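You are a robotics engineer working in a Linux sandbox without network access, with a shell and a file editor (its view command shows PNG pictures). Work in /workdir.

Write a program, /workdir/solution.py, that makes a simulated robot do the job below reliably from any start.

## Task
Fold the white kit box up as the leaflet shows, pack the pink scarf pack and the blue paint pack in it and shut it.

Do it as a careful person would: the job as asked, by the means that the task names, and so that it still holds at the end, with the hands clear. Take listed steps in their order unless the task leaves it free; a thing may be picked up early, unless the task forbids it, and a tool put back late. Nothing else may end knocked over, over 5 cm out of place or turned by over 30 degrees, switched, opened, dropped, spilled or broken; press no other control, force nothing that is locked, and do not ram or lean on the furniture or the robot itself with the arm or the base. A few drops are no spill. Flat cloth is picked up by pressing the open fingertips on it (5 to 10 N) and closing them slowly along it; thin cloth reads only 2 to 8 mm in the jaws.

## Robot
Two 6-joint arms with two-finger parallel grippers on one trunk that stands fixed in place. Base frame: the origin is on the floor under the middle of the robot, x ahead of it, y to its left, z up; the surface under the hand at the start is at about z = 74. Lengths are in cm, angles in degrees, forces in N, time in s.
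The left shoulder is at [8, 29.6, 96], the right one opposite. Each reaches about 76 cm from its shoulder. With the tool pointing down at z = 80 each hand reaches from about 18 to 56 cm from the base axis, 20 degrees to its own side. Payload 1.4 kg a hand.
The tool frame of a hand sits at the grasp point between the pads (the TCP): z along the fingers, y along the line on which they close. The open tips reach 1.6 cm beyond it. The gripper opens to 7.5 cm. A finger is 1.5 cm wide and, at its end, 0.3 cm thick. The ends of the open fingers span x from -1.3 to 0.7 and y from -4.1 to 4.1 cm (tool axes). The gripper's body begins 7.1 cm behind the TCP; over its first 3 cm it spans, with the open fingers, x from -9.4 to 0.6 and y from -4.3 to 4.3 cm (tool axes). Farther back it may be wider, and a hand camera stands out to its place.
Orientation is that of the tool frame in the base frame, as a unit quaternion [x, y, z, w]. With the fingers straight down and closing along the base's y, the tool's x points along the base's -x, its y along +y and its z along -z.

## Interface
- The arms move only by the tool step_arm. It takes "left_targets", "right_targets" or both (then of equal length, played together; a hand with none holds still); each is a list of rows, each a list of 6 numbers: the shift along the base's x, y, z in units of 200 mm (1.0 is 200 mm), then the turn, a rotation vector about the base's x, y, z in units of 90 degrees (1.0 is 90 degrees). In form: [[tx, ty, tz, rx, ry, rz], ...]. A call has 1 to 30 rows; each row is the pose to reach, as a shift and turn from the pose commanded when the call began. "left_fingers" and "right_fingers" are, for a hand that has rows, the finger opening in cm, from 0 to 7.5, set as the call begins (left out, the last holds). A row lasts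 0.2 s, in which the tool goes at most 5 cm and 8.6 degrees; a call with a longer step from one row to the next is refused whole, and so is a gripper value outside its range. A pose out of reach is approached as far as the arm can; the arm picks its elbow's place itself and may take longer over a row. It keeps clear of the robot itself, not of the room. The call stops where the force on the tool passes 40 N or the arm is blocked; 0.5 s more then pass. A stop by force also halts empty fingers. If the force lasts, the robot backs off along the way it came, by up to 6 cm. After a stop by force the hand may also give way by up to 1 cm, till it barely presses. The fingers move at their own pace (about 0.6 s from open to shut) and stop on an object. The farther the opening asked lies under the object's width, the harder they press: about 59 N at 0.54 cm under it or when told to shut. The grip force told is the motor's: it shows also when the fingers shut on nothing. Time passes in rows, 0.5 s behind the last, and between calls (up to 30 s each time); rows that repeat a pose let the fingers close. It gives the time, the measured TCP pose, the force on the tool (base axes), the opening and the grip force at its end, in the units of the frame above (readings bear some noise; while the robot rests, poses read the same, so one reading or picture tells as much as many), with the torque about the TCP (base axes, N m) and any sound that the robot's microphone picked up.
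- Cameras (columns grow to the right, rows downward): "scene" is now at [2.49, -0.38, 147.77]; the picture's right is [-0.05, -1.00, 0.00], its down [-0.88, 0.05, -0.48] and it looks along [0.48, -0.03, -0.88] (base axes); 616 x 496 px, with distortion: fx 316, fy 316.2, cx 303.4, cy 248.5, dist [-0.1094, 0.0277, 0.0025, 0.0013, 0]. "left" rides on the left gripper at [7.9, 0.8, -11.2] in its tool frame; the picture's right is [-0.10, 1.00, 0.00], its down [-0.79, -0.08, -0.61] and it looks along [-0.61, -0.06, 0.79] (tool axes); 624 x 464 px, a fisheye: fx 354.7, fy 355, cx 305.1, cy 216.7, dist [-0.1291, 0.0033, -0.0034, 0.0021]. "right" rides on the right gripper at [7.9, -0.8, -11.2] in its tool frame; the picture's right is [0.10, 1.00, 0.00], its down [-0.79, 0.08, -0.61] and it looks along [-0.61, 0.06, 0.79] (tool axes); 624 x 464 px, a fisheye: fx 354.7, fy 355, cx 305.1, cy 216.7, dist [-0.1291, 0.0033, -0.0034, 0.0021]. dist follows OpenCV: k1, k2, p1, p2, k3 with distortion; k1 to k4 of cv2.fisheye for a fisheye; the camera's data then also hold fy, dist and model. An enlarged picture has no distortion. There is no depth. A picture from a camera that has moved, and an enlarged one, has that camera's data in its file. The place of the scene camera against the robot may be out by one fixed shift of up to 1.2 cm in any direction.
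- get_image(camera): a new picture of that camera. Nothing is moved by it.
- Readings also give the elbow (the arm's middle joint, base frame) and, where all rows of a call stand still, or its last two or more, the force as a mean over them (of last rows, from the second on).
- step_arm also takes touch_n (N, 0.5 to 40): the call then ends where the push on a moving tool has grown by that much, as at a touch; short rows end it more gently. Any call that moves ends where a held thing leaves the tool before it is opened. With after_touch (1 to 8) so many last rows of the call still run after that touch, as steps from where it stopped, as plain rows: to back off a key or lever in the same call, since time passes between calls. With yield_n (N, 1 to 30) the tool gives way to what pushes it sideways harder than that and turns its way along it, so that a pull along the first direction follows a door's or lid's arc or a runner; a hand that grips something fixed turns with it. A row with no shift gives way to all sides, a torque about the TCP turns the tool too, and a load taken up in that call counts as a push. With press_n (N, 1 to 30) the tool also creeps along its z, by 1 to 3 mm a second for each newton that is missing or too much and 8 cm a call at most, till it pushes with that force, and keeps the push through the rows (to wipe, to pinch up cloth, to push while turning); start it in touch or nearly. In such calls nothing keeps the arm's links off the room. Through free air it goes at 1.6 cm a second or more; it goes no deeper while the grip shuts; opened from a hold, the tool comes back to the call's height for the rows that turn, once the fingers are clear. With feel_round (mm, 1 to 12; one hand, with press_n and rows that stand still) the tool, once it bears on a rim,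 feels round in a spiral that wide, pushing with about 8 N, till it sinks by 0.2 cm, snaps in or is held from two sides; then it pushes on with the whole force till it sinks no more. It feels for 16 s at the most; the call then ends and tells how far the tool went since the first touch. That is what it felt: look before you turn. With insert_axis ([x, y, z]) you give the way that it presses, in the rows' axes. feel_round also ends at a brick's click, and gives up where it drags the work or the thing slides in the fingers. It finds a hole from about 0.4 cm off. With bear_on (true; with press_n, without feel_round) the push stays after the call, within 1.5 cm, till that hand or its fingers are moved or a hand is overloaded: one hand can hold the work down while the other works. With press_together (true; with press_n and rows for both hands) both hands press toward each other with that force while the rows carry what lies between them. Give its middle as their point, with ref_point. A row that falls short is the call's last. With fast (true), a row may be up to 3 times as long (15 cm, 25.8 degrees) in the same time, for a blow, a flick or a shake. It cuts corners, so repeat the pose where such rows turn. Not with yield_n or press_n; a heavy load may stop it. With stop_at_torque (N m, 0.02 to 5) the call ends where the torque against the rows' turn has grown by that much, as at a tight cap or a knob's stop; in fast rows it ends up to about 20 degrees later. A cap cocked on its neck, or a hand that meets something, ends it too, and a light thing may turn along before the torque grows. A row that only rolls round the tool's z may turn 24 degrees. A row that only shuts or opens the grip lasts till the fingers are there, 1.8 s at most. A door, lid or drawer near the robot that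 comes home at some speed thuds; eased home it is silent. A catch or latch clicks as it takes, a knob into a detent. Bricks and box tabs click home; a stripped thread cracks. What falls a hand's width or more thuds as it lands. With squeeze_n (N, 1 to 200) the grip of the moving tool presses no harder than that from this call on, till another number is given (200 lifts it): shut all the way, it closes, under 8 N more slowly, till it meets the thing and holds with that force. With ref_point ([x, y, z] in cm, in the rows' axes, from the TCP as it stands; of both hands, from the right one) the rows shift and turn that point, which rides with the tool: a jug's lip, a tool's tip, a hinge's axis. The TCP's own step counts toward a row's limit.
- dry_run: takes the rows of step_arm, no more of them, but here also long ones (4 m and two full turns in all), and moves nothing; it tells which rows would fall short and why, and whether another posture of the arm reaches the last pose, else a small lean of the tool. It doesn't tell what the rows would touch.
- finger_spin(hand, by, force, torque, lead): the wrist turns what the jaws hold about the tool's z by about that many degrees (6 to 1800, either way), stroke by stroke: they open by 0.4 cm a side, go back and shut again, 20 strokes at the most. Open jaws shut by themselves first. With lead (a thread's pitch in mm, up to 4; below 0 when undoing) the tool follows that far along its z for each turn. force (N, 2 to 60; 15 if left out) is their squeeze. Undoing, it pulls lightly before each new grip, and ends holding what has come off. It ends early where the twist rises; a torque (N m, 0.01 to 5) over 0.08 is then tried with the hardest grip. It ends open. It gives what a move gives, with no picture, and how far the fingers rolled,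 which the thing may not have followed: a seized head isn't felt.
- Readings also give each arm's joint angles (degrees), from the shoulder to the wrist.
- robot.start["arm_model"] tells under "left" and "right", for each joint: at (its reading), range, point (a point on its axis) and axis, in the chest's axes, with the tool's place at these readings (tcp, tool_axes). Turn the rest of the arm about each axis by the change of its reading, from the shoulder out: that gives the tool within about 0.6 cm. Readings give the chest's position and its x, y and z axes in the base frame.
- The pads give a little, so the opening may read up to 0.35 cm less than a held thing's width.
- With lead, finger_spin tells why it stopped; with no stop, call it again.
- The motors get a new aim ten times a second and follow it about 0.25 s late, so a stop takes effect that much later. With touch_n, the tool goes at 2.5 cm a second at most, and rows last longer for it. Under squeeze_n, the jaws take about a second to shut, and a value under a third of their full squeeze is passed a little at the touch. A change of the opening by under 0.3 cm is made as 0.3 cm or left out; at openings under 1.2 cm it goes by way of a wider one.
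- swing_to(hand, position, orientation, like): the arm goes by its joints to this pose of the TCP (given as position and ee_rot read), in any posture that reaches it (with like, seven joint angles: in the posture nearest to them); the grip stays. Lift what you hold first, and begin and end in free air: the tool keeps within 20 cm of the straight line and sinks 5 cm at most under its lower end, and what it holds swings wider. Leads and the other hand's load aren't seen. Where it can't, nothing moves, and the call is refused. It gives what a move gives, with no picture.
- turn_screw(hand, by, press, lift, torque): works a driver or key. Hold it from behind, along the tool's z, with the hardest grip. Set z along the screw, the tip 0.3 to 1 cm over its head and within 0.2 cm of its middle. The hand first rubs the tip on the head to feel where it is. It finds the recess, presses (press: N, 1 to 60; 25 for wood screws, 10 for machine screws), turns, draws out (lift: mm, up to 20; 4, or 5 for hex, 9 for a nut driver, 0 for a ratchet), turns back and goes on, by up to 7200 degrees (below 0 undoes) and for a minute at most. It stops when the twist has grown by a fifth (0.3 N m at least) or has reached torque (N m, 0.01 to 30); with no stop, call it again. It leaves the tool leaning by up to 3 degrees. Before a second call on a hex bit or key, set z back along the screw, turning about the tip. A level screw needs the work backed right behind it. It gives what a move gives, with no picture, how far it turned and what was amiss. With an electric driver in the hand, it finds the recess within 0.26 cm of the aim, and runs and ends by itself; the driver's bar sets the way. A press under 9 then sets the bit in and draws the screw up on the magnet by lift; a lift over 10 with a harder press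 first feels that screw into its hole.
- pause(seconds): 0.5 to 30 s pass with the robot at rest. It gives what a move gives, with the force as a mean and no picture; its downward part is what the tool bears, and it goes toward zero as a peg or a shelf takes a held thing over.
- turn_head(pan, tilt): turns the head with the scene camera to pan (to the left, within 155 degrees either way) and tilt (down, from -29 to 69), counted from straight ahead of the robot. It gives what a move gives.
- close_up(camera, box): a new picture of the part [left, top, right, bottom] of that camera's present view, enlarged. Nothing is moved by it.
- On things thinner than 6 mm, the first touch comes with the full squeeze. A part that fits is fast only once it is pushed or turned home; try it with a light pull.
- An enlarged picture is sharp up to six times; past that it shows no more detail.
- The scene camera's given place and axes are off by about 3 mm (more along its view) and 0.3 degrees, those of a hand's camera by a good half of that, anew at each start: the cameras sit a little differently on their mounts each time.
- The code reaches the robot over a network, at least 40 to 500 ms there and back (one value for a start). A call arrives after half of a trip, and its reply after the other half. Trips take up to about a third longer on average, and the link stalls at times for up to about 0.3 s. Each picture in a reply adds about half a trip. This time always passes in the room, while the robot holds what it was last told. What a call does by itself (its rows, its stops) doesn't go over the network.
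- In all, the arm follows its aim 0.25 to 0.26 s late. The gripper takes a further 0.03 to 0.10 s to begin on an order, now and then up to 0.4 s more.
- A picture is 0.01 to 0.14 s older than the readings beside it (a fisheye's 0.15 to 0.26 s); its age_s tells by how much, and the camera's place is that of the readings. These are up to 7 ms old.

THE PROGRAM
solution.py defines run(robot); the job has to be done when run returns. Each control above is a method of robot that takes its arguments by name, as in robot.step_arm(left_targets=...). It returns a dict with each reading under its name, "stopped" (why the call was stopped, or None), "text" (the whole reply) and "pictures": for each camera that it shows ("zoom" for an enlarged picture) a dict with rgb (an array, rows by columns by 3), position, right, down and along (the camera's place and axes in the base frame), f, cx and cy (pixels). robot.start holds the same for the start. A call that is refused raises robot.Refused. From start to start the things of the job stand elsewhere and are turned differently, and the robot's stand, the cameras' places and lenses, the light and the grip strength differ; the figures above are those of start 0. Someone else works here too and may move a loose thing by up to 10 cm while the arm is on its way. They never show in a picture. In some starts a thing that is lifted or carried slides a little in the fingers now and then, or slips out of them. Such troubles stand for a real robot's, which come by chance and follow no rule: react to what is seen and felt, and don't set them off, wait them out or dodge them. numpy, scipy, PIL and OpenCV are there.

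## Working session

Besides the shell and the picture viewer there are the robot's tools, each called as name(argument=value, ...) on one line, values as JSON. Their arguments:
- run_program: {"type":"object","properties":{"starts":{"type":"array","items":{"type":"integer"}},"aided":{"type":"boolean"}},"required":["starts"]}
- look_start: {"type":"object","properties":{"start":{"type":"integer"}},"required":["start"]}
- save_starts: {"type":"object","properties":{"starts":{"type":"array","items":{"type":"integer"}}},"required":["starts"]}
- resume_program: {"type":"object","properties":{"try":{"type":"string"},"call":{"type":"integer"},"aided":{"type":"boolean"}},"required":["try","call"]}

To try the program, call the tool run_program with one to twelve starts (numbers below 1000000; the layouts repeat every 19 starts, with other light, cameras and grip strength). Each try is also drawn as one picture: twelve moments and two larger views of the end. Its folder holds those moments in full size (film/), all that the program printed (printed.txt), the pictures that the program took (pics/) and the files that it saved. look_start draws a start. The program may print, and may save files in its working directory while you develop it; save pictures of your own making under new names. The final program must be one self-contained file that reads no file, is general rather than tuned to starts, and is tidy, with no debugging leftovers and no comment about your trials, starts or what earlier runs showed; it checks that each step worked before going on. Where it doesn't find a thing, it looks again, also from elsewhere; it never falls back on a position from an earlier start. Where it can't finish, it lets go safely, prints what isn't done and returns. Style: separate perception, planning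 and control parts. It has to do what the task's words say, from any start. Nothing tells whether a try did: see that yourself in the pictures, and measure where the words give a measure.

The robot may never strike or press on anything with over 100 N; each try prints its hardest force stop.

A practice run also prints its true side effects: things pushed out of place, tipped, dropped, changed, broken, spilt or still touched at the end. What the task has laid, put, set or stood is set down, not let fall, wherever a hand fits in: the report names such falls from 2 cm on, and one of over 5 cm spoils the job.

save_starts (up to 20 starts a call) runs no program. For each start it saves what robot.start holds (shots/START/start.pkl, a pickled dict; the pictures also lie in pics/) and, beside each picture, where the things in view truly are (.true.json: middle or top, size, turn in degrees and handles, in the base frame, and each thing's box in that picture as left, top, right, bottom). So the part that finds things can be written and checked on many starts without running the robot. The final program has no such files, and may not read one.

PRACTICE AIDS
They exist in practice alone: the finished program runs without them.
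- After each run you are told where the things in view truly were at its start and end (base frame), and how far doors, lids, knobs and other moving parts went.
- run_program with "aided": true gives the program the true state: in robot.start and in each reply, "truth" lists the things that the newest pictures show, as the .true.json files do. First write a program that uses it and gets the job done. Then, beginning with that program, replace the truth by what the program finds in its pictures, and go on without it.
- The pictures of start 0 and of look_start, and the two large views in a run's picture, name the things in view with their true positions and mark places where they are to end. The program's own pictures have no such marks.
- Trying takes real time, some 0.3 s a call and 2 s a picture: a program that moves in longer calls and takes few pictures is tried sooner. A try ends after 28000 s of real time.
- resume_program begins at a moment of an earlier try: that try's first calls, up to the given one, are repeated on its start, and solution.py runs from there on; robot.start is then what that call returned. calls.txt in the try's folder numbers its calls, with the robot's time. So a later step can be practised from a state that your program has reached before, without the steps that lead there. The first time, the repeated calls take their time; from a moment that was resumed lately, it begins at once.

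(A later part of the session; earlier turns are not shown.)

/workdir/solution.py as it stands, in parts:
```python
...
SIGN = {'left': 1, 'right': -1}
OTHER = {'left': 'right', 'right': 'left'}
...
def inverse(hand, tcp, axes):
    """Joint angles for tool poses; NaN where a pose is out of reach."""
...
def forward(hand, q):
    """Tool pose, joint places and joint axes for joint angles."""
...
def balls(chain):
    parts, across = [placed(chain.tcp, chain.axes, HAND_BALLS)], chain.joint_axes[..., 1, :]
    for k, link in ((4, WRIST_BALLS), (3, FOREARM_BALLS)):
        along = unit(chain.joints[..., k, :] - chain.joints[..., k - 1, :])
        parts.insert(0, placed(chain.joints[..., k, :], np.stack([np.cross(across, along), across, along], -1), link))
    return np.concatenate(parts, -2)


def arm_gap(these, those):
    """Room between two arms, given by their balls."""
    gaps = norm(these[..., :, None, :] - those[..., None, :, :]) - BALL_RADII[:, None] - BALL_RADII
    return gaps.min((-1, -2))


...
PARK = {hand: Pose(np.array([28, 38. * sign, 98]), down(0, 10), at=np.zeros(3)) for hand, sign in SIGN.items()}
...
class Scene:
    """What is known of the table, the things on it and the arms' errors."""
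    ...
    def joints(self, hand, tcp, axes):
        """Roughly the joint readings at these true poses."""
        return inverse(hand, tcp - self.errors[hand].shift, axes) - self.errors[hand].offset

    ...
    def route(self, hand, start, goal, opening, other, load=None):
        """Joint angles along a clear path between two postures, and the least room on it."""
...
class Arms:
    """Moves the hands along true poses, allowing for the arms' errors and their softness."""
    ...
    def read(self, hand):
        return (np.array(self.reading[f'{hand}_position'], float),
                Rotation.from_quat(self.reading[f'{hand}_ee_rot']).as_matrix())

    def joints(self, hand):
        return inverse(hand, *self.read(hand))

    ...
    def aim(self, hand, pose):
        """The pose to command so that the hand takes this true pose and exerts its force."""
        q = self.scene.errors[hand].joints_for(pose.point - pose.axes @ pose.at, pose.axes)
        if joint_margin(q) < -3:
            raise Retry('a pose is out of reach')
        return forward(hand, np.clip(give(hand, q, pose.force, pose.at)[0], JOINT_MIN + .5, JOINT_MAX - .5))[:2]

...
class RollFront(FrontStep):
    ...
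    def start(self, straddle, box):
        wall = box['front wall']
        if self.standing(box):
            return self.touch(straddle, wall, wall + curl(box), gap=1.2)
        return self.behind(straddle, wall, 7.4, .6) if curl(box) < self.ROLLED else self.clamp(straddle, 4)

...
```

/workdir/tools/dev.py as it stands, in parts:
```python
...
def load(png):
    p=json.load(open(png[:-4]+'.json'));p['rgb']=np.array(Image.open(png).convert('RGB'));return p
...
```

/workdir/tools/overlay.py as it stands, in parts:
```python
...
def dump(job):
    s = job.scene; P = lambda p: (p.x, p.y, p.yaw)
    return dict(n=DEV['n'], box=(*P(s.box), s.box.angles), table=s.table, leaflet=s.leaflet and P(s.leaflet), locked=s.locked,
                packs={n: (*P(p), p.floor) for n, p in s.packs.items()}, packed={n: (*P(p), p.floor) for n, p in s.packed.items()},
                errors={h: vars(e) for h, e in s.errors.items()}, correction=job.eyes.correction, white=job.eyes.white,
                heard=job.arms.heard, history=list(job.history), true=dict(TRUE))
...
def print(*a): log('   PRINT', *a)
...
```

View /workdir/runs/115_start305/film.png

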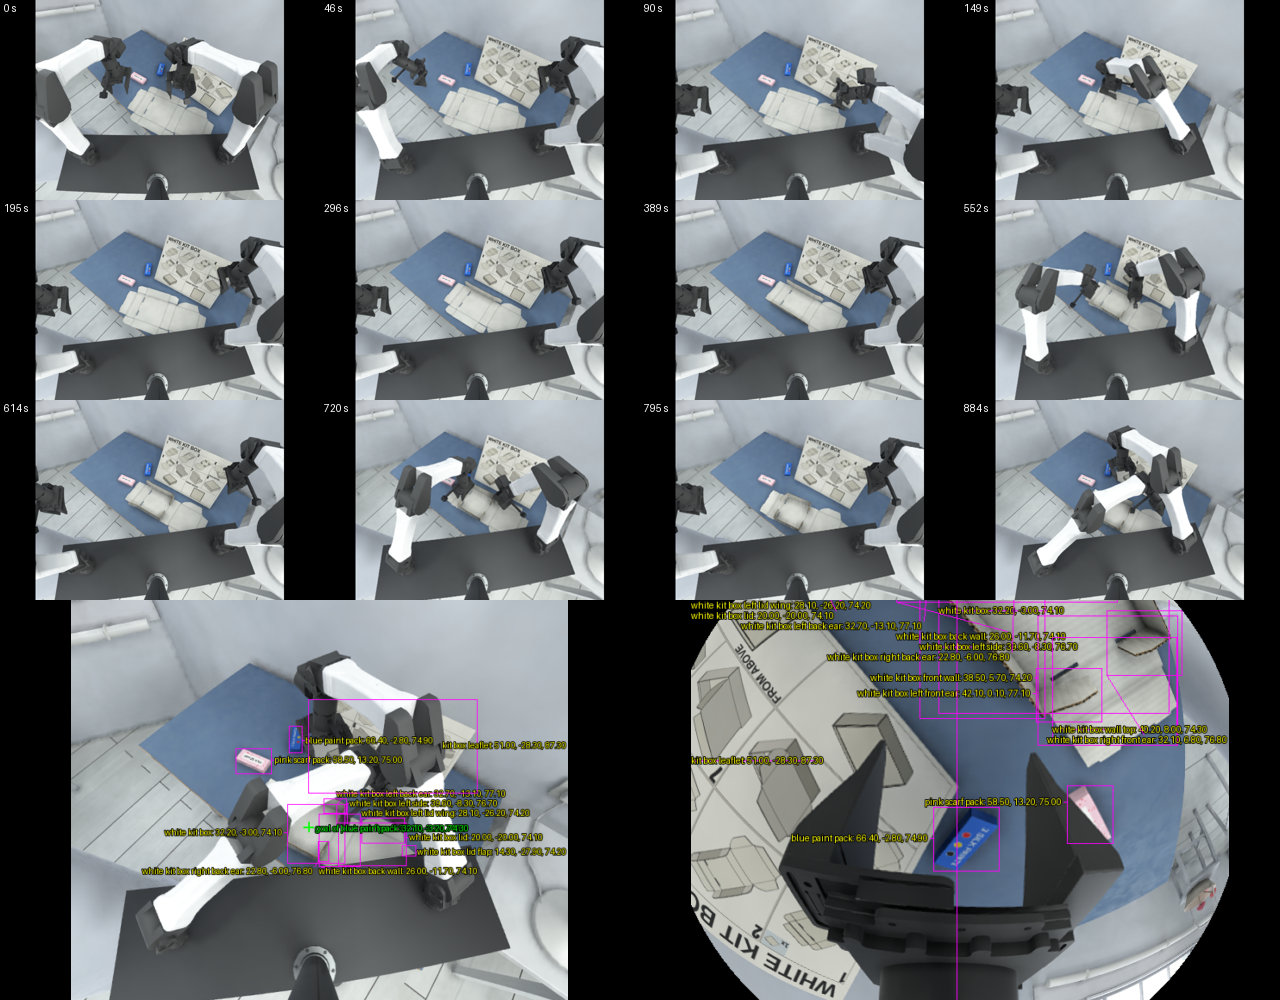

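```bash
cd /workdir; sed -n '348,372p' runs/115_start305/calls.txt | tr '\n' ';'; sed -n '/    def route/,/    def viewpoints/p' src/3_planning.py; sed -n '/^class FoldEar/,/^def ridge/p' src/5_steps.py; grep -n "def arm_gap" -A8 src/1_model.py; grep -n "BALL" src/1_model.py | head; sed -n 1,30p tools/overlay.py | cut -c1-200
```

```text
348 784.7 s step_arm;349 786.2 s step_arm;350 789.8 s step_arm;351 791.9 s step_arm;352 794.5 s step_arm;353 795.0 s close_up;354 796.0 s get_image;355 802.8 s step_arm;356 805.0 s step_arm;357 805.4 s close_up;358 807.7 s step_arm;359 810.6 s step_arm;360 815.6 s step_arm;361 817.2 s step_arm;362 820.6 s step_arm;363 824.9 s step_arm;364 834.4 s pause;365 835.5 s step_arm;366 837.1 s step_arm;367 838.9 s step_arm;368 840.1 s step_arm;369 841.2 s swing_to;370 842.4 s step_arm;371 843.6 s swing_to;372 846.5 s step_arm;    def route(self, hand, start, goal, opening, other, load=None):
        """Joint angles along a clear path between two postures, and the least room on it."""
        count = int(np.clip(abs(goal - start).max() / 6, 3, 60))
        share = np.linspace(0, 1, count + 1)[1:, None]
        tcp, axes = forward(hand, start + (goal - start) * share)[:2]
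        bows = np.array(list(itertools.product((0, 5, 10, -5), SIGN[hand] * np.array([0, 8, 16]), (0, 3, 7, 13))))
        tcp = tcp + bows[:, None] * np.sin(np.pi * share) ** .7
        q = inverse(hand, tcp, np.broadcast_to(axes, tcp.shape + (3,)))
        chain = forward(hand, q)
        true_tcp, true_axes = forward(hand, q + self.errors[hand].offset)[:2]
        true_tcp = true_tcp + self.errors[hand].shift
        tips, centres = true_tcp + true_axes @ TIP, cover(chain)
        gaps = [joint_margin(q) / 4 + .5, fixture_gap(chain, centres) + .5, arm_gap(balls(chain), other) - 1,
                tips[..., 2] - TABLE - 1]
        if self.leaflet:
            gaps.append((self.leaflet.gap(centres + (true_tcp - chain.tcp)[..., None, :]) - COVER_RADII).min(-1) + .5)
        if self.box:
            things = np.r_[self.box.rim(1.), self.loose_points(load and load.name)]
            gaps.append(hand_gap(tips, true_axes, opening, things) + .5)
            if load and len(things):
                beside = norm((things - tips[..., None, :])[..., :2]) - load.size[0] / 2 - 3
                gaps.append(np.maximum(beside, tips[..., None, 2] - things[:, 2] - .2).min(-1) + 1)
        room = np.nan_to_num(np.min(gaps, 0), nan=-9)
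        wanted = np.minimum(3, 1.2 + 12 * np.minimum(share, 1 - share)[:, 0])
        best = (np.minimum(room - wanted, 0)[:, :-1].min(1) - .01 * abs(bows).sum(1)).argmax()
        return q[best], room[best, :-1].min()

    def viewpoints(self, hand, camera, count):
class FoldEar(HeldStep):
    """Pinches an ear of a raised side from above and swings it inward."""

    def __init__(self, name, top):
        self.name, self.top, self.side = name, top, PANELS[name].parent
        self.corner = np.array([PANELS[name].hinge[0], PANELS[self.side].hinge[1], CARD / 2])

    def __str__(self):
        return f'fold the {self.name} in' if self.top < 130 else f'crease the {self.name}'

    def pose(self, flip, pitch, angle, wall):
        (front, side, _), (radius, height) = np.sign(self.corner), (3.4, 2.4) if flip > 0 else (4.4, 2.8)
        lean, bearing = rot(X, side * (wall - 90)), 90 - 90 * front - front * side * angle
        return Pose(self.corner + lean @ (radius * heading(bearing) + height * Z),
                    lean @ down(bearing + 90 - 90 * flip, pitch))

    def swing(self, flip, pitch, start, wall, count):
        """Poses that take the ear in and, with it, the side upright."""
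        return [self.pose(flip, pitch, angle, np.interp(angle, (0, 90), (wall, 90)))
                for angle in np.linspace(start, self.top, count)]

    def ways(self, scene, box):
        ways, wall = [], min(box[self.side] + 4, 90)
        for flip, pitch, lead in itertools.product((1, -1), (-15, 0, 15, 30), (0, 20, 40)):
            start = box[self.name] + lead
            if (flip > 0 or pitch >= 0) and start < self.top - 20:
                rest = max(spring_back(self.top) + 3, start)
                point = self.pose(flip, pitch, start - lead / 2, wall).point
                astride = self.pose(flip, pitch, start, wall)._replace(point=point)
                poses = [astride, raised(astride, 4.5), *self.swing(flip, pitch, start, wall, 4),
                         raised(self.pose(flip, pitch, rest, wall), 4.5)]
                ways += [Way(hand, poses, .2 * abs(pitch) + .3 * lead + 4 * (flip < 0), opening=4,
                             flip=flip, pitch=pitch, lead=lead, rest=rest, wall=wall) for hand in SIGN]
        return ways

    def spots(self, box):
        spots = list(itertools.product((-1, 2), (-2, 2))) + list(itertools.product((-26, -21, -16), (-6, 0, 6)))
        if self.corner[0] < 0 and box['front wall'] < 5:
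            spots += list(itertools.product((11.5, 16) if curl(box) < 5 else (11.5,), (-6, 0, 6)))
        return [spot for spot in spots if norm(self.corner[:2] - spot) > 12]

    def folds(self, box):
        return {self.name: spring_back(self.top)}

    def doubts(self, box):
        return [angles_of(self.name)]

    def work(self, hand, way, box):
        start, wall, stance = box[self.name] + way.lead, way.wall, (way.flip, way.pitch)
        hand.approach(way.poses[1], 4 + way.lead / 13)
        hand.go(way.poses[0], step=2)
        hand.go(self.pose(*stance, start, wall), 0, squeeze_n=40, wait=6)
        hand.expect_grip(.1, .8)
        hand.go(self.swing(*stance, start, wall, 10))
        hand.dwell(8 if self.top > 130 else 1)
        hand.go([self.pose(*stance, angle, wall) for angle in np.linspace(self.top, way.rest, 5)])
        hand.grip(3)
        hand.go(way.poses[-1])


# ----------------------------------------------------------------------------------- front wall

def ridge(wall):
235:def arm_gap(these, those):
236-    """Room between two arms, given by their balls."""
237-    gaps = norm(these[..., :, None, :] - those[..., None, :, :]) - BALL_RADII[:, None] - BALL_RADII
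238-    return gaps.min((-1, -2))
239-
240-
241-def trunk_gap(centres):
242-    """Room between an arm's cover and the trunk."""
243-    x, y, z = np.moveaxis(centres, -1, 0)
209:FOREARM_BALLS = both_sides([(2.3, 0, 1.1, 3.3), (-.5, 0, -2.2, 4.6), (-1, 0, -8.2, 4.8), (-.7, 0, -16.2, 3.2),
211:WRIST_BALLS = both_sides([(-.6, 0, -1.3, 3.9), (.1, 0, .9, 3.2), (-7.1, 0, .9, 2.9), (-6.9, 0, -1.9, 2.9)])
212:HAND_BALLS = both_sides([(8.6, 0, -12, 1.8), (4.5, 0, -12, 1.5), (-4.3, 0, -12.6, 2.8), (-9.2, 3.2, -7, 1.3),
214:BALL_RADII = np.r_[FOREARM_BALLS[:, 3], WRIST_BALLS[:, 3], HAND_BALLS[:, 3]]
228:    parts, across = [placed(chain.tcp, chain.axes, HAND_BALLS)], chain.joint_axes[..., 1, :]
229:    for k, link in ((4, WRIST_BALLS), (3, FOREARM_BALLS)):
237:    gaps = norm(these[..., :, None, :] - those[..., None, :, :]) - BALL_RADII[:, None] - BALL_RADII


# ---- development overlay
import pickle, time, traceback, base64
np.set_printoptions(precision=2, suppress=True, linewidth=200)
LOG = []
def log(*a):
    LOG.append(' '.join(str(x) for x in a))
    open('log.txt', 'a').write(LOG[-1] + '\n')
TRUE = {}
def tname(n): return n.replace('white kit box ', '').replace('lid flap', 'flap').replace('lid wing', 'wing')
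def short(n): return ''.join(w[0] for w in n.split()).upper()
def fmt(x, n=1): return '(' + ' '.join(f'{v:.{n}f}' for v in x) + ')'
def note(reply):
    for t in reply.get('truth') or []:
        TRUE[tname(t['name'])] = dict(t, call=DEV['n'])
DEV = dict(n=0, t=time.time(), old={}, job=None, trace=False)
_call = Arms.call
def call(self, control, **k):
    r = _call(self, control, **k); DEV['n'] += 1; note(r)
    if r.get('stopped'): log(f"   [{DEV['n']}] STOP", r['stopped'][:70])
    for l in r['text'].splitlines():
        if l.startswith('heard') or 'out of reach' in l: log(f"   [{DEV['n']}] !!", l[:100])
    if control in ('step_arm', 'swing_to') and DEV['trace'] and self.scene.box:
        for h in SIGN:
            if h + '_targets' in k and len(k[h + '_targets']) < 20 or k.get('hand') == h:
                b = self.scene.box; p = self.pose(h); q = self.joints(h); qc = inverse(h, *DEV['cmd'][h]) if 'cmd' in DEV else q
                w = self.opening(h); t = [b.local(p.point + s * w / 2 * p.axes[:, 1]) for s in (-1, 1)]
                A = {n: v['now'] for n, v in sorted(TRUE.items()) if 'now' in v}
                ch = {n: v for n, v in A.items() if abs(v - DEV['old'].get(n, 0)) > 1.5}; DEV['old'].update(ch)
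```

```bash
cd /workdir; cat src/*.py > solution.py; cat >> solution.py <<'E'

def run(robot):
    np.set_printoptions(precision=1, suppress=True)
    s = Scene(); a = Arms(robot, s)
    import pickle; pickle.dump({k: v for k, v in robot.start.items() if k != 'pictures'}, open('st.pkl', 'wb'))
    print(robot.start['text'][:300])
    for h in SIGN: print(h, a.joints(h), a.read(h)[0])
    b = {h: balls(forward(h, a.joints(h))) for h in SIGN}
    print('gap', arm_gap(b['left'], b['right']))
    for h in SIGN:
        path, room = s.route(h, a.joints(h), inverse(h, *a.aim(h, PARK[h])), 3, b[OTHER[h]])
        print(h, room, arm_gap(balls(forward(h, path)), b[OTHER[h]]))
E
```

```text
(no output)
```

resume_program(try="115_start305", call=367)

```text
start 305: the program ran to its end; ended at 838 s after 0 calls; force stops 0; side effects: kit box lid is still touched; kit box left front ear is still touched; picture: runs/116_start305/film.png
truly, at the start (base frame, cm): white kit box middle [34.0, -1.7, 74.1], turned 152.0 degrees; pink scarf pack middle [58.5, 13.2, 75.0], turned 55.0 degrees; white kit box inside top [34.0, -1.9, 74.3], turned 152.0 degrees; blue paint pack middle [66.4, -2.8, 74.9], turned -13.0 degrees; white kit box back wall middle [29.0, -11.2, 74.1], turned to -0.0 degrees (shut 90.0, open 0.0); white kit box right front ear middle [29.3, 13.1, 74.1], turned to -0.0 degrees (shut 90.0, open 0.0); white kit box inner wall middle [41.8, 12.8, 74.1], turned to -0.0 degrees (shut 90.0, open 0.0); white kit box left back ear middle [38.9, -16.4, 74.1], turned to 0.0 degrees (shut 90.0, open 0.0); white kit box wall top middle [40.5, 10.3, 74.1], turned to -0.0 degrees (shut 90.0, open 0.0); white kit box front wall middle [39.1, 7.7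, 74.1], turned to -0.0 degrees (shut 90.0, open 0.0); white kit box lid middle [24.1, -20.1, 74.1], turned to 0.0 degrees (shut 90.0, open 0.0); white kit box left side middle [43.9, -7.0, 74.1], turned to 0.0 degrees (shut 90.0, open 0.0); white kit box right back ear middle [19.1, -5.8, 74.1], turned to 0.0 degrees (shut 90.0, open 0.0); white kit box left lid wing middle [32.9, -25.2, 74.1], turned to 0.0 degrees (shut 90.0, open 0.0); white kit box right side middle [24.2, 3.6, 74.1], turned to 0.0 degrees (shut 90.0, open 0.0); white kit box right lid wing middle [15.0, -15.6, 74.1], turned to 0.0 degrees (shut 90.0, open 0.0)
truly, at the end (base frame, cm): white kit box middle [32.1, -2.2, 74.2], turned 146.0 degrees; pink scarf pack middle [58.5, 13.2, 75.0], turned 55.0 degrees; white kit box inside top [32.0, -2.4, 74.3], turned 146.0 degrees; white kit box left front ear middle [40.8, -0.5, 76.9], turned to 121.4 degrees (shut 90.0, open 0.0); white kit box left lid wing middle [28.8, -25.6, 74.2], turned to 0.2 degrees (shut 90.0, open 0.0); white kit box left side middle [39.4, -7.1, 76.7], turned to 86.1 degrees (shut 90.0, open 0.0); white kit box lid middle [20.5, -19.7, 74.1], turned to 0.2 degrees (shut 90.0, open 0.0); white kit box lid flap middle [15.1, -27.8, 74.2], turned to 0.5 degrees (shut 90.0, open 0.0); white kit box front wall middle [38.0, 6.7, 74.2], turned to 1.0 degrees (shut 90.0, open 0.0); white kit box wall top middle [39.6, 9.1, 74.3], turned to 15.5 degrees (shut 90.0, open 0.0); white kit box right front ear middle [31.6, 7.5, 76.8], turned to 88.7 degrees (shut 90.0, open 0.0); white kit box left back ear middle [32.7, -12.2, 76.9], turned to 88.1 degrees (shut 90.0, open 0.0); white kit box inner wall middle [41.1, 11.3, 75.3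], turned to 2.7 degrees (shut 90.0, open 0.0); white kit box right side middle [24.8, 2.6, 76.7], turned to 87.7 degrees (shut 90.0, open 0.0); white kit box back wall middle [26.1, -11.2, 74.2], turned to -0.3 degrees (shut 90.0, open 0.0); white kit box right lid wing middle [11.8, -14.3, 74.2], turned to 0.2 degrees (shut 90.0, open 0.0)
truly, parts that move: white kit box back wall turns from 90 (shut) to 0 (open) degrees: -0 at the start, -5.3 to 2 on the way, -0.3 at the end; white kit box right front ear turns from 90 (shut) to 0 (open) degrees: -0 at the start, -27.9 to 149.4 on the way, 88.7 at the end; white kit box inner wall turns from 90 (shut) to 0 (open) degrees: -0 at the start, -0 to 17.2 on the way, 2.7 at the end; white kit box left back ear turns from 90 (shut) to 0 (open) degrees: 0 at the start, -25.1 to 149.3 on the way, 88.1 at the end; white kit box wall top turns from 90 (shut) to 0 (open) degrees: -0 at the start, -0.4 to 41.5 on the way, 15.5 at the end; white kit box front wall turns from 90 (shut) to 0 (open) degrees: -0 at the start, -0.6 to 1.5 on the way, 1 at the end; white kit box lid turns from 90 (shut) to 0 (open) degrees: 0 at the start, -0.3 to 3.5 on the way, 0.2 at the end; white kit box left side turns from 90 (shut) to 0 (open) degrees: 0 at the start, 0 to 145.2 on the way, 86.1 at the end
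clock: 838.0
left_position: [23.24, -26.19, 75.63]
left_ee_rot: [0.534, 0.73, -0.426, 0.015]
left_contact_force: [0.4, -0.8, 11.7]
left_mean force: [0.23, -0.48, 12.2]
left_wrist_torque: [-0.08, 0.08, -0.02]
left_gripper_width: 0.0
left_gripper_force: 38.9
left_joint angles: [61.7, 77.1, 0.0, 43.0, 
left [61.7 77.2 42.8 30.7 46.9  1.1] [ 23.2 -26.2  75.6]
right [38.6 55.4 67.3 56.  88.9 23. ] [39.1 -0.9 78.7]
gap 3.3926763566834515
left -5.088120812888113 [-1.6 -4.1 -3.5 -2.9 -0.1  6.7 13.  18.5 23.1 26.8 29.5 31.3 32.  30.4]
right 2.036969037207216 [ 3.3  3.8  5.1  6.5  7.2  8.6  8.9  8.3  9.3 12.8]
```

```bash
cd /workdir; sed -n '1,3p;322,352p' runs/115_start305/calls.txt | tr '\n' ';'; python3 -c "
import pickle; d=pickle.load(open('runs/116_start305/st.pkl','rb')); print(d['text'][600:]); print(d['stopped'])"
```

```text
1 2.0 s step_arm;2 4.6 s step_arm;3 6.1 s turn_head;322 726.2 s step_arm;323 728.4 s step_arm;324 728.9 s close_up;325 730.0 s get_image;326 736.4 s step_arm;327 736.8 s close_up;328 738.6 s step_arm;329 741.8 s step_arm;330 744.2 s step_arm;331 745.4 s step_arm;332 747.1 s step_arm;333 748.5 s step_arm;334 752.1 s step_arm;335 752.5 s close_up;336 753.4 s get_image;337 757.6 s step_arm;338 758.1 s close_up;339 760.4 s step_arm;340 761.8 s step_arm;341 766.8 s step_arm;342 768.5 s step_arm;343 770.1 s step_arm;344 773.4 s step_arm;345 778.2 s step_arm;346 780.2 s pause;347 782.9 s step_arm;348 784.7 s step_arm;349 786.2 s step_arm;350 789.8 s step_arm;351 791.9 s step_arm;352 794.5 s step_arm;right_joint angles: [38.6, 55.4, 0.0, 67.3, 56.1, 88.9, 23.0]
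right_elbow: [24.49, -15.19, 110.99]
right joints allow a turn about the tool's z of: [90.0, 0.0]
chest position: [-0.02, 0.01, 96.0]
chest axes: [[1.0, 0.0, 0.0001], [0.0, 1.0, -0.0001], [-0.0001, 0.0001, 1.0]]
head pan, tilt: [-7.9, 62.0]
None
```

```bash
cd /workdir; cat src/*.py > solution.py; cat >> solution.py <<'E'

def run(robot):
    np.set_printoptions(precision=1, suppress=True)
    print(robot.start['right_gripper_width'], robot.start['right_ee_rot'], robot.start['left_elbow'])
    for name, row in dict(z=[0,0,.2,0,0,0], x=[.2,0,0,0,0,0], y=[0,.2,0,0,0,0], my=[0,-.2,0,0,0,0], r=[0,0,0,0,0,.15], mr=[0,0,0,0,0,-.15]).items():
        r = robot.dry_run(right_targets=[[k * v / 4 for v in row] for k in (1, 2, 3, 4)])
        print(name, r['text'][:170].replace('\n', ' '))
E
grep -n "JOINT_MIN\b.*=\|JOINT_MAX.*=" src/1_model.py | head -3; sed -n 200,234p src/1_model.py
```

```text
114:JOINT_MIN = np.array([-148, -88, 2, -88, 2, -118.])
115:JOINT_MAX = np.array([173, 118, 175, 88, 178, 118.])
176:    return np.nan_to_num(np.minimum(np.minimum(q - JOINT_MIN, JOINT_MAX - q).min(-1), 8 * stretch), nan=-50)


# Balls (x, y, z, radius) that cover the open hand, for keeping off the trunk and the leaflet.
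HAND_COVER = both_sides([(-1.33, 2.95, -2.48, 3.49), (-8.07, 4.64, -6.13, 2.85), (-.33, 4.69, -5.47, 2.64),
                         (.15, 3.85, 1.25, 1.43), (-4.5, 3.6, -10, 3.57), (8.69, 0, -12.13, 2.5),
                         (5.69, 0, -11.8, 2.1)])
COVER_RADII = np.r_[HAND_COVER[:, 3], 4.14, 4.14, 5.56, 3.6, 3.6, 3.6, 4.5]
HAND_CORNERS = both_sides([(-9.4, 4.3, -7.1, 0), (.6, 4.3, -7.1, 0), (10, 2, -10.5, 0)])[:, :3]
# Closer fitting balls of the forearm, the wrist link and the hand, for keeping the arms apart.
FOREARM_BALLS = both_sides([(2.3, 0, 1.1, 3.3), (-.5, 0, -2.2, 4.6), (-1, 0, -8.2, 4.8), (-.7, 0, -16.2, 3.2),
                            (0, 0, -23.4, 5.2), (.3, 0, 1.7, 3.4)])
WRIST_BALLS = both_sides([(-.6, 0, -1.3, 3.9), (.1, 0, .9, 3.2), (-7.1, 0, .9, 2.9), (-6.9, 0, -1.9, 2.9)])
HAND_BALLS = both_sides([(8.6, 0, -12, 1.8), (4.5, 0, -12, 1.5), (-4.3, 0, -12.6, 2.8), (-9.2, 3.2, -7, 1.3),
                         (-4.6, 3.3, -8.3, 1.4), (0, 3.7, -7.3, 1.2), (-.3, 0, 0, 1), (-2, 0, -3.5, 1.8)])
BALL_RADII = np.r_[FOREARM_BALLS[:, 3], WRIST_BALLS[:, 3], HAND_BALLS[:, 3]]


def placed(origin, axes, points):
    return origin[..., None, :] + points[..., :3] @ np.swapaxes(axes, -1, -2)


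def cover(chain):
    elbow, bend, wrist = (chain.joints[..., k, :] for k in (2, 3, 4))
    links = [wrist, (bend + wrist) / 2] + [bend + (elbow - bend) * k / 4 for k in range(5)]
    return np.concatenate([placed(chain.tcp, chain.axes, HAND_COVER), np.stack(links, -2)], -2)


def balls(chain):
    parts, across = [placed(chain.tcp, chain.axes, HAND_BALLS)], chain.joint_axes[..., 1, :]
    for k, link in ((4, WRIST_BALLS), (3, FOREARM_BALLS)):
        along = unit(chain.joints[..., k, :] - chain.joints[..., k - 1, :])
        parts.insert(0, placed(chain.joints[..., k, :], np.stack([np.cross(across, along), across, along], -1), link))
    return np.concatenate(parts, -2)
```

resume_program(try="115_start305", call=367)

```text
start 305: the program ran to its end; ended at 841 s after 6 calls; force stops 0; side effects: kit box lid is still touched; kit box left front ear is still touched; picture: runs/117_start305/film.png
truly, at the start (base frame, cm): white kit box middle [34.0, -1.7, 74.1], turned 152.0 degrees; pink scarf pack middle [58.5, 13.2, 75.0], turned 55.0 degrees; white kit box inside top [34.0, -1.9, 74.3], turned 152.0 degrees; blue paint pack middle [66.4, -2.8, 74.9], turned -13.0 degrees; white kit box back wall middle [29.0, -11.2, 74.1], turned to -0.0 degrees (shut 90.0, open 0.0); white kit box right front ear middle [29.3, 13.1, 74.1], turned to -0.0 degrees (shut 90.0, open 0.0); white kit box inner wall middle [41.8, 12.8, 74.1], turned to -0.0 degrees (shut 90.0, open 0.0); white kit box left back ear middle [38.9, -16.4, 74.1], turned to 0.0 degrees (shut 90.0, open 0.0); white kit box wall top middle [40.5, 10.3, 74.1], turned to -0.0 degrees (shut 90.0, open 0.0); white kit box front wall middle [39.1, 7.7, 74.1], turned to -0.0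 degrees (shut 90.0, open 0.0); white kit box lid middle [24.1, -20.1, 74.1], turned to 0.0 degrees (shut 90.0, open 0.0); white kit box left side middle [43.9, -7.0, 74.1], turned to 0.0 degrees (shut 90.0, open 0.0); white kit box right back ear middle [19.1, -5.8, 74.1], turned to 0.0 degrees (shut 90.0, open 0.0); white kit box left lid wing middle [32.9, -25.2, 74.1], turned to 0.0 degrees (shut 90.0, open 0.0); white kit box right side middle [24.2, 3.6, 74.1], turned to 0.0 degrees (shut 90.0, open 0.0); white kit box right lid wing middle [15.0, -15.6, 74.1], turned to 0.0 degrees (shut 90.0, open 0.0)
truly, at the end (base frame, cm): white kit box middle [32.1, -2.2, 74.2], turned 146.0 degrees; pink scarf pack middle [58.5, 13.2, 75.0], turned 55.0 degrees; white kit box inside top [32.0, -2.4, 74.3], turned 146.0 degrees; white kit box left front ear middle [40.8, -0.5, 76.9], turned to 121.3 degrees (shut 90.0, open 0.0); white kit box left lid wing middle [28.8, -25.6, 74.2], turned to 0.2 degrees (shut 90.0, open 0.0); white kit box left side middle [39.4, -7.1, 76.7], turned to 86.0 degrees (shut 90.0, open 0.0); white kit box lid middle [20.5, -19.7, 74.1], turned to 0.2 degrees (shut 90.0, open 0.0); white kit box lid flap middle [15.1, -27.8, 74.2], turned to 0.5 degrees (shut 90.0, open 0.0); white kit box front wall middle [38.0, 6.7, 74.2], turned to 1.0 degrees (shut 90.0, open 0.0); white kit box wall top middle [39.6, 9.1, 74.3], turned to 15.4 degrees (shut 90.0, open 0.0); white kit box right front ear middle [31.6, 7.5, 76.8], turned to 88.7 degrees (shut 90.0, open 0.0); white kit box left back ear middle [32.7, -12.2, 76.9], turned to 88.1 degrees (shut 90.0, open 0.0); white kit box inner wall middle [41.1, 11.3, 75.3], turned to 2.7 degrees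 (shut 90.0, open 0.0); white kit box right side middle [24.8, 2.6, 76.7], turned to 87.7 degrees (shut 90.0, open 0.0); white kit box back wall middle [26.1, -11.2, 74.2], turned to -0.3 degrees (shut 90.0, open 0.0); white kit box right lid wing middle [11.8, -14.3, 74.2], turned to 0.2 degrees (shut 90.0, open 0.0)
truly, parts that move: white kit box back wall turns from 90 (shut) to 0 (open) degrees: -0 at the start, -0.3 to -0 on the way, -0.3 at the end; white kit box right front ear turns from 90 (shut) to 0 (open) degrees: -0 at the start, -0 to 88.7 on the way, 88.7 at the end; white kit box inner wall turns from 90 (shut) to 0 (open) degrees: -0 at the start, -0 to 2.7 on the way, 2.7 at the end; white kit box left back ear turns from 90 (shut) to 0 (open) degrees: 0 at the start, 0 to 88.1 on the way, 88.1 at the end; white kit box wall top turns from 90 (shut) to 0 (open) degrees: -0 at the start, -0 to 15.5 on the way, 15.4 at the end; white kit box front wall turns from 90 (shut) to 0 (open) degrees: -0 at the start, -0 to 1 on the way, 1 at the end; white kit box lid turns from 90 (shut) to 0 (open) degrees: 0 at the start, 0 to 0.2 on the way, 0.2 at the end; white kit box left side turns from 90 (shut) to 0 (open) degrees: 0 at the start, 0 to 86.1 on the way, 86 at the end
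2.72 [-0.136, 0.991, 0.014, 0.004] [19.1, 5.62, 101.9]
z right hand would fall short: row 1, 2, 3, 4 (row 1: the arm would meet the other arm; short by 1.0 cm and 0.0 degrees; no clear posture reaches the last pose from here; i
x every row is in reach
y every row is in reach
my right hand would fall short: row 1, 2, 3, 4 (row 1: the arm would meet the other arm; short by 1.0 cm and 0.0 degrees; no clear posture reaches the last pose from here; i
r right hand would fall short: row 1, 2, 3, 4 (row 1: the arm would meet the other arm; short by 0.0 cm and 3.0 degrees; no clear posture reaches the last pose from here; i
mr every row is in reach
```

```bash
cd /workdir; wc -l src/*; grep -n "^class \|^def \|    def " src/1_model* src/3_planning* src/4_control* | cut -c1-150
```

```text
   465 src/1_model.py
   468 src/2_perception.py
   281 src/3_planning.py
   371 src/4_control.py
  1194 src/5_steps.py
  2779 total
src/1_model.py:20:class Trouble(Exception):
src/1_model.py:24:class Retry(Exception):
src/1_model.py:36:def dot(a, b):
src/1_model.py:40:def norm(v):
src/1_model.py:44:def unit(v):
src/1_model.py:48:def sin(angle):
src/1_model.py:52:def cos(angle):
src/1_model.py:56:def atan(y, x):
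src/1_model.py:60:def wrap(angle):
src/1_model.py:64:def heading(angle):
src/1_model.py:69:def rising(angle):
src/1_model.py:74:def rot(axis, angle):
src/1_model.py:82:def turn(vector):
src/1_model.py:86:def turn_vector(matrix):
src/1_model.py:90:def down(yaw=0., pitch=0., roll=0.):
src/1_model.py:95:def half_planes(outline):
src/1_model.py:103:def outside(planes, points):
src/1_model.py:124:def shoulder(hand):
src/1_model.py:128:def inverse(hand, tcp, axes):
src/1_model.py:151:def forward(hand, q):
src/1_model.py:157:    def toward(elevation):
src/1_model.py:173:def joint_margin(q):
src/1_model.py:179:def give(hand, q, force, at=TIP):
src/1_model.py:188:def gravity_torque(hand, q):
src/1_model.py:198:def both_sides(balls):
src/1_model.py:217:def placed(origin, axes, points):
src/1_model.py:221:def cover(chain):
src/1_model.py:227:def balls(chain):
src/1_model.py:235:def arm_gap(these, those):
src/1_model.py:241:def trunk_gap(centres):
src/1_model.py:249:def fixture_gap(chain, centres):
src/1_model.py:256:def hand_gap(tip, axes, opening, points):
src/1_model.py:269:class ArmError:
src/1_model.py:274:    def __init__(self, hand, values=np.zeros(len(SPREAD))):
src/1_model.py:279:    def bend(self, q):
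src/1_model.py:282:    def true_pose(self, q):
src/1_model.py:286:    def joints_for(self, tcp, axes):
src/1_model.py:300:def mirrored(half):
src/1_model.py:304:def blank_panels():
src/1_model.py:338:def carried_by(name):
src/1_model.py:343:def blank_rims(step=0.4):
src/1_model.py:361:class Placed:
src/1_model.py:364:    def __init__(self, x, y, yaw):
src/1_model.py:368:    def world(self, points):
src/1_model.py:371:    def local(self, points):
src/1_model.py:375:class Box(Placed):
src/1_model.py:378:    def __init__(self, x, y, yaw, angles=None):
src/1_model.py:382:    def __getitem__(self, name):
src/1_model.py:385:    def at(self, x, y, yaw):
src/1_model.py:388:    def folded(self, angles):
src/1_model.py:391:    def frames(self):
src/1_model.py:400:    def rim(self, above=-1., without=()):
src/1_model.py:406:    def outlines(self):
src/1_model.py:411:def curl(box):
src/1_model.py:419:class Pack(Placed):
src/1_model.py:422:    def __init__(self, name, x, y, yaw, floor=0.):
src/1_model.py:426:    def corners(self):
src/1_model.py:429:    def rim(self):
src/1_model.py:434:def packs_apart(pack, other):
src/1_model.py:438:def well_packed(pack, slack):
src/1_model.py:444:def in_one_half(pack):
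src/1_model.py:450:class Leaflet(Placed):
src/1_model.py:454:    def face(self, across, up):
src/1_model.py:459:    def outline(self):
src/1_model.py:462:    def gap(self, points):
src/3_planning.py:12:def in_world(frame, pose):
src/3_planning.py:16:def in_frame(frame, pose):
src/3_planning.py:20:def raised(pose, height):
src/3_planning.py:24:def drawn_back(pose, distance):
src/3_planning.py:28:def pushing(pose, force):
src/3_planning.py:32:def centred(pose):
src/3_planning.py:37:def stacked(poses):
src/3_planning.py:42:class Way:
src/3_planning.py:45:    def __init__(self, hand, poses, cost=0., feet=(), opening=7.5, **settings):
src/3_planning.py:52:    def needed(self, box):
src/3_planning.py:58:    def resembles(self, other):
src/3_planning.py:64:class Scene:
src/3_planning.py:67:    def __init__(self):
src/3_planning.py:74:    def without(self, names):
src/3_planning.py:80:    def loose_points(self, but=None):
src/3_planning.py:83:    def joints(self, hand, tcp, axes):
src/3_planning.py:87:    def ease(self, hand, tcp, axes, forces=NO_FORCE):
src/3_planning.py:105:    def rate(self, ways, places):
src/3_planning.py:124:    def way_balls(self, ways, box):
src/3_planning.py:130:    def ranked(self, ways, box, least):
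src/3_planning.py:138:    def promising(self, step, ways, box):
src/3_planning.py:146:    def choose(self, step, box, least):
src/3_planning.py:150:        def helper(way, batches, keys):
src/3_planning.py:158:        def batched(ways):
src/3_planning.py:174:    def room(self, box, places):
src/3_planning.py:188:    def open_places(self, box):
src/3_planning.py:199:    def better_place(self, agenda, slide, least):
src/3_planning.py:231:    def route(self, hand, start, goal, opening, other, load=None):
src/3_planning.py:258:    def viewpoints(self, hand, camera, count):
src/4_control.py:5:class Arms:
src/4_control.py:8:    def __init__(self, robot, scene):
src/4_control.py:14:    def call(self, control, **arguments):
src/4_control.py:21:    def clicks(self):
src/4_control.py:24:    def read(self, hand):
src/4_control.py:28:    def joints(self, hand):
src/4_control.py:31:    def opening(self, hand):
src/4_control.py:34:    def pose(self, hand):
src/4_control.py:39:    def aim(self, hand, pose):
src/4_control.py:46:    def rows(self, paths, step, swing):
src/4_control.py:59:    def play(self, paths, openings=None, step=4., swing=8., wait=0, **options):
src/4_control.py:81:    def move(self, paths, openings=None, frame=None, **options):
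src/4_control.py:100:    def grip(self, hand, opening, squeeze=200, wait=2):
src/4_control.py:103:    def relax(self, hand):
src/4_control.py:107:    def travel(self, hand, pose, opening=None, least_room=-.3):
src/4_control.py:120:    def park(self, hand):
src/4_control.py:128:    def settle(self, hand):
src/4_control.py:136:    def withdraw(self, hand):
src/4_control.py:153:class Eyes:
src/4_control.py:157:    def __init__(self, arms):
src/4_control.py:161:    def view(self, picture, camera='scene'):
src/4_control.py:171:    def whole(self):
src/4_control.py:175:    def zoom(self, points, margin=3.):
src/4_control.py:185:    def from_hand(self, hand):
src/4_control.py:193:    def search_box(self, box, yaws, reach, panels=None):
src/4_control.py:207:    def survey(self):
src/4_control.py:224:    def look_round(self):
src/4_control.py:235:    def calibrate(self, hand):
src/4_control.py:257:    def relocate(self, box, steady):
src/4_control.py:259:        def closely(box):
src/4_control.py:275:    def look(self, box, doubts=()):
src/4_control.py:290:    def check_box(self, hand):
src/4_control.py:301:    def check_pack(self, hand, pack):
src/4_control.py:306:    def seek_pack(self, name):
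src/4_control.py:322:    def look_at_packs(self):
src/4_control.py:332:class Hand:
src/4_control.py:335:    def __init__(self, eyes, name, frame):
src/4_control.py:338:    def opening(self):
src/4_control.py:341:    def tip(self):
src/4_control.py:344:    def travel(self, pose, opening=None):
src/4_control.py:347:    def approach(self, pose, opening):
src/4_control.py:353:    def go(self, poses, opening=None, **options):
src/4_control.py:357:    def grip(self, opening, squeeze=200, wait=2):
src/4_control.py:360:    def expect_grip(self, least, most):
src/4_control.py:366:    def dwell(self, seconds=8):
src/4_control.py:370:    def park(self):
```

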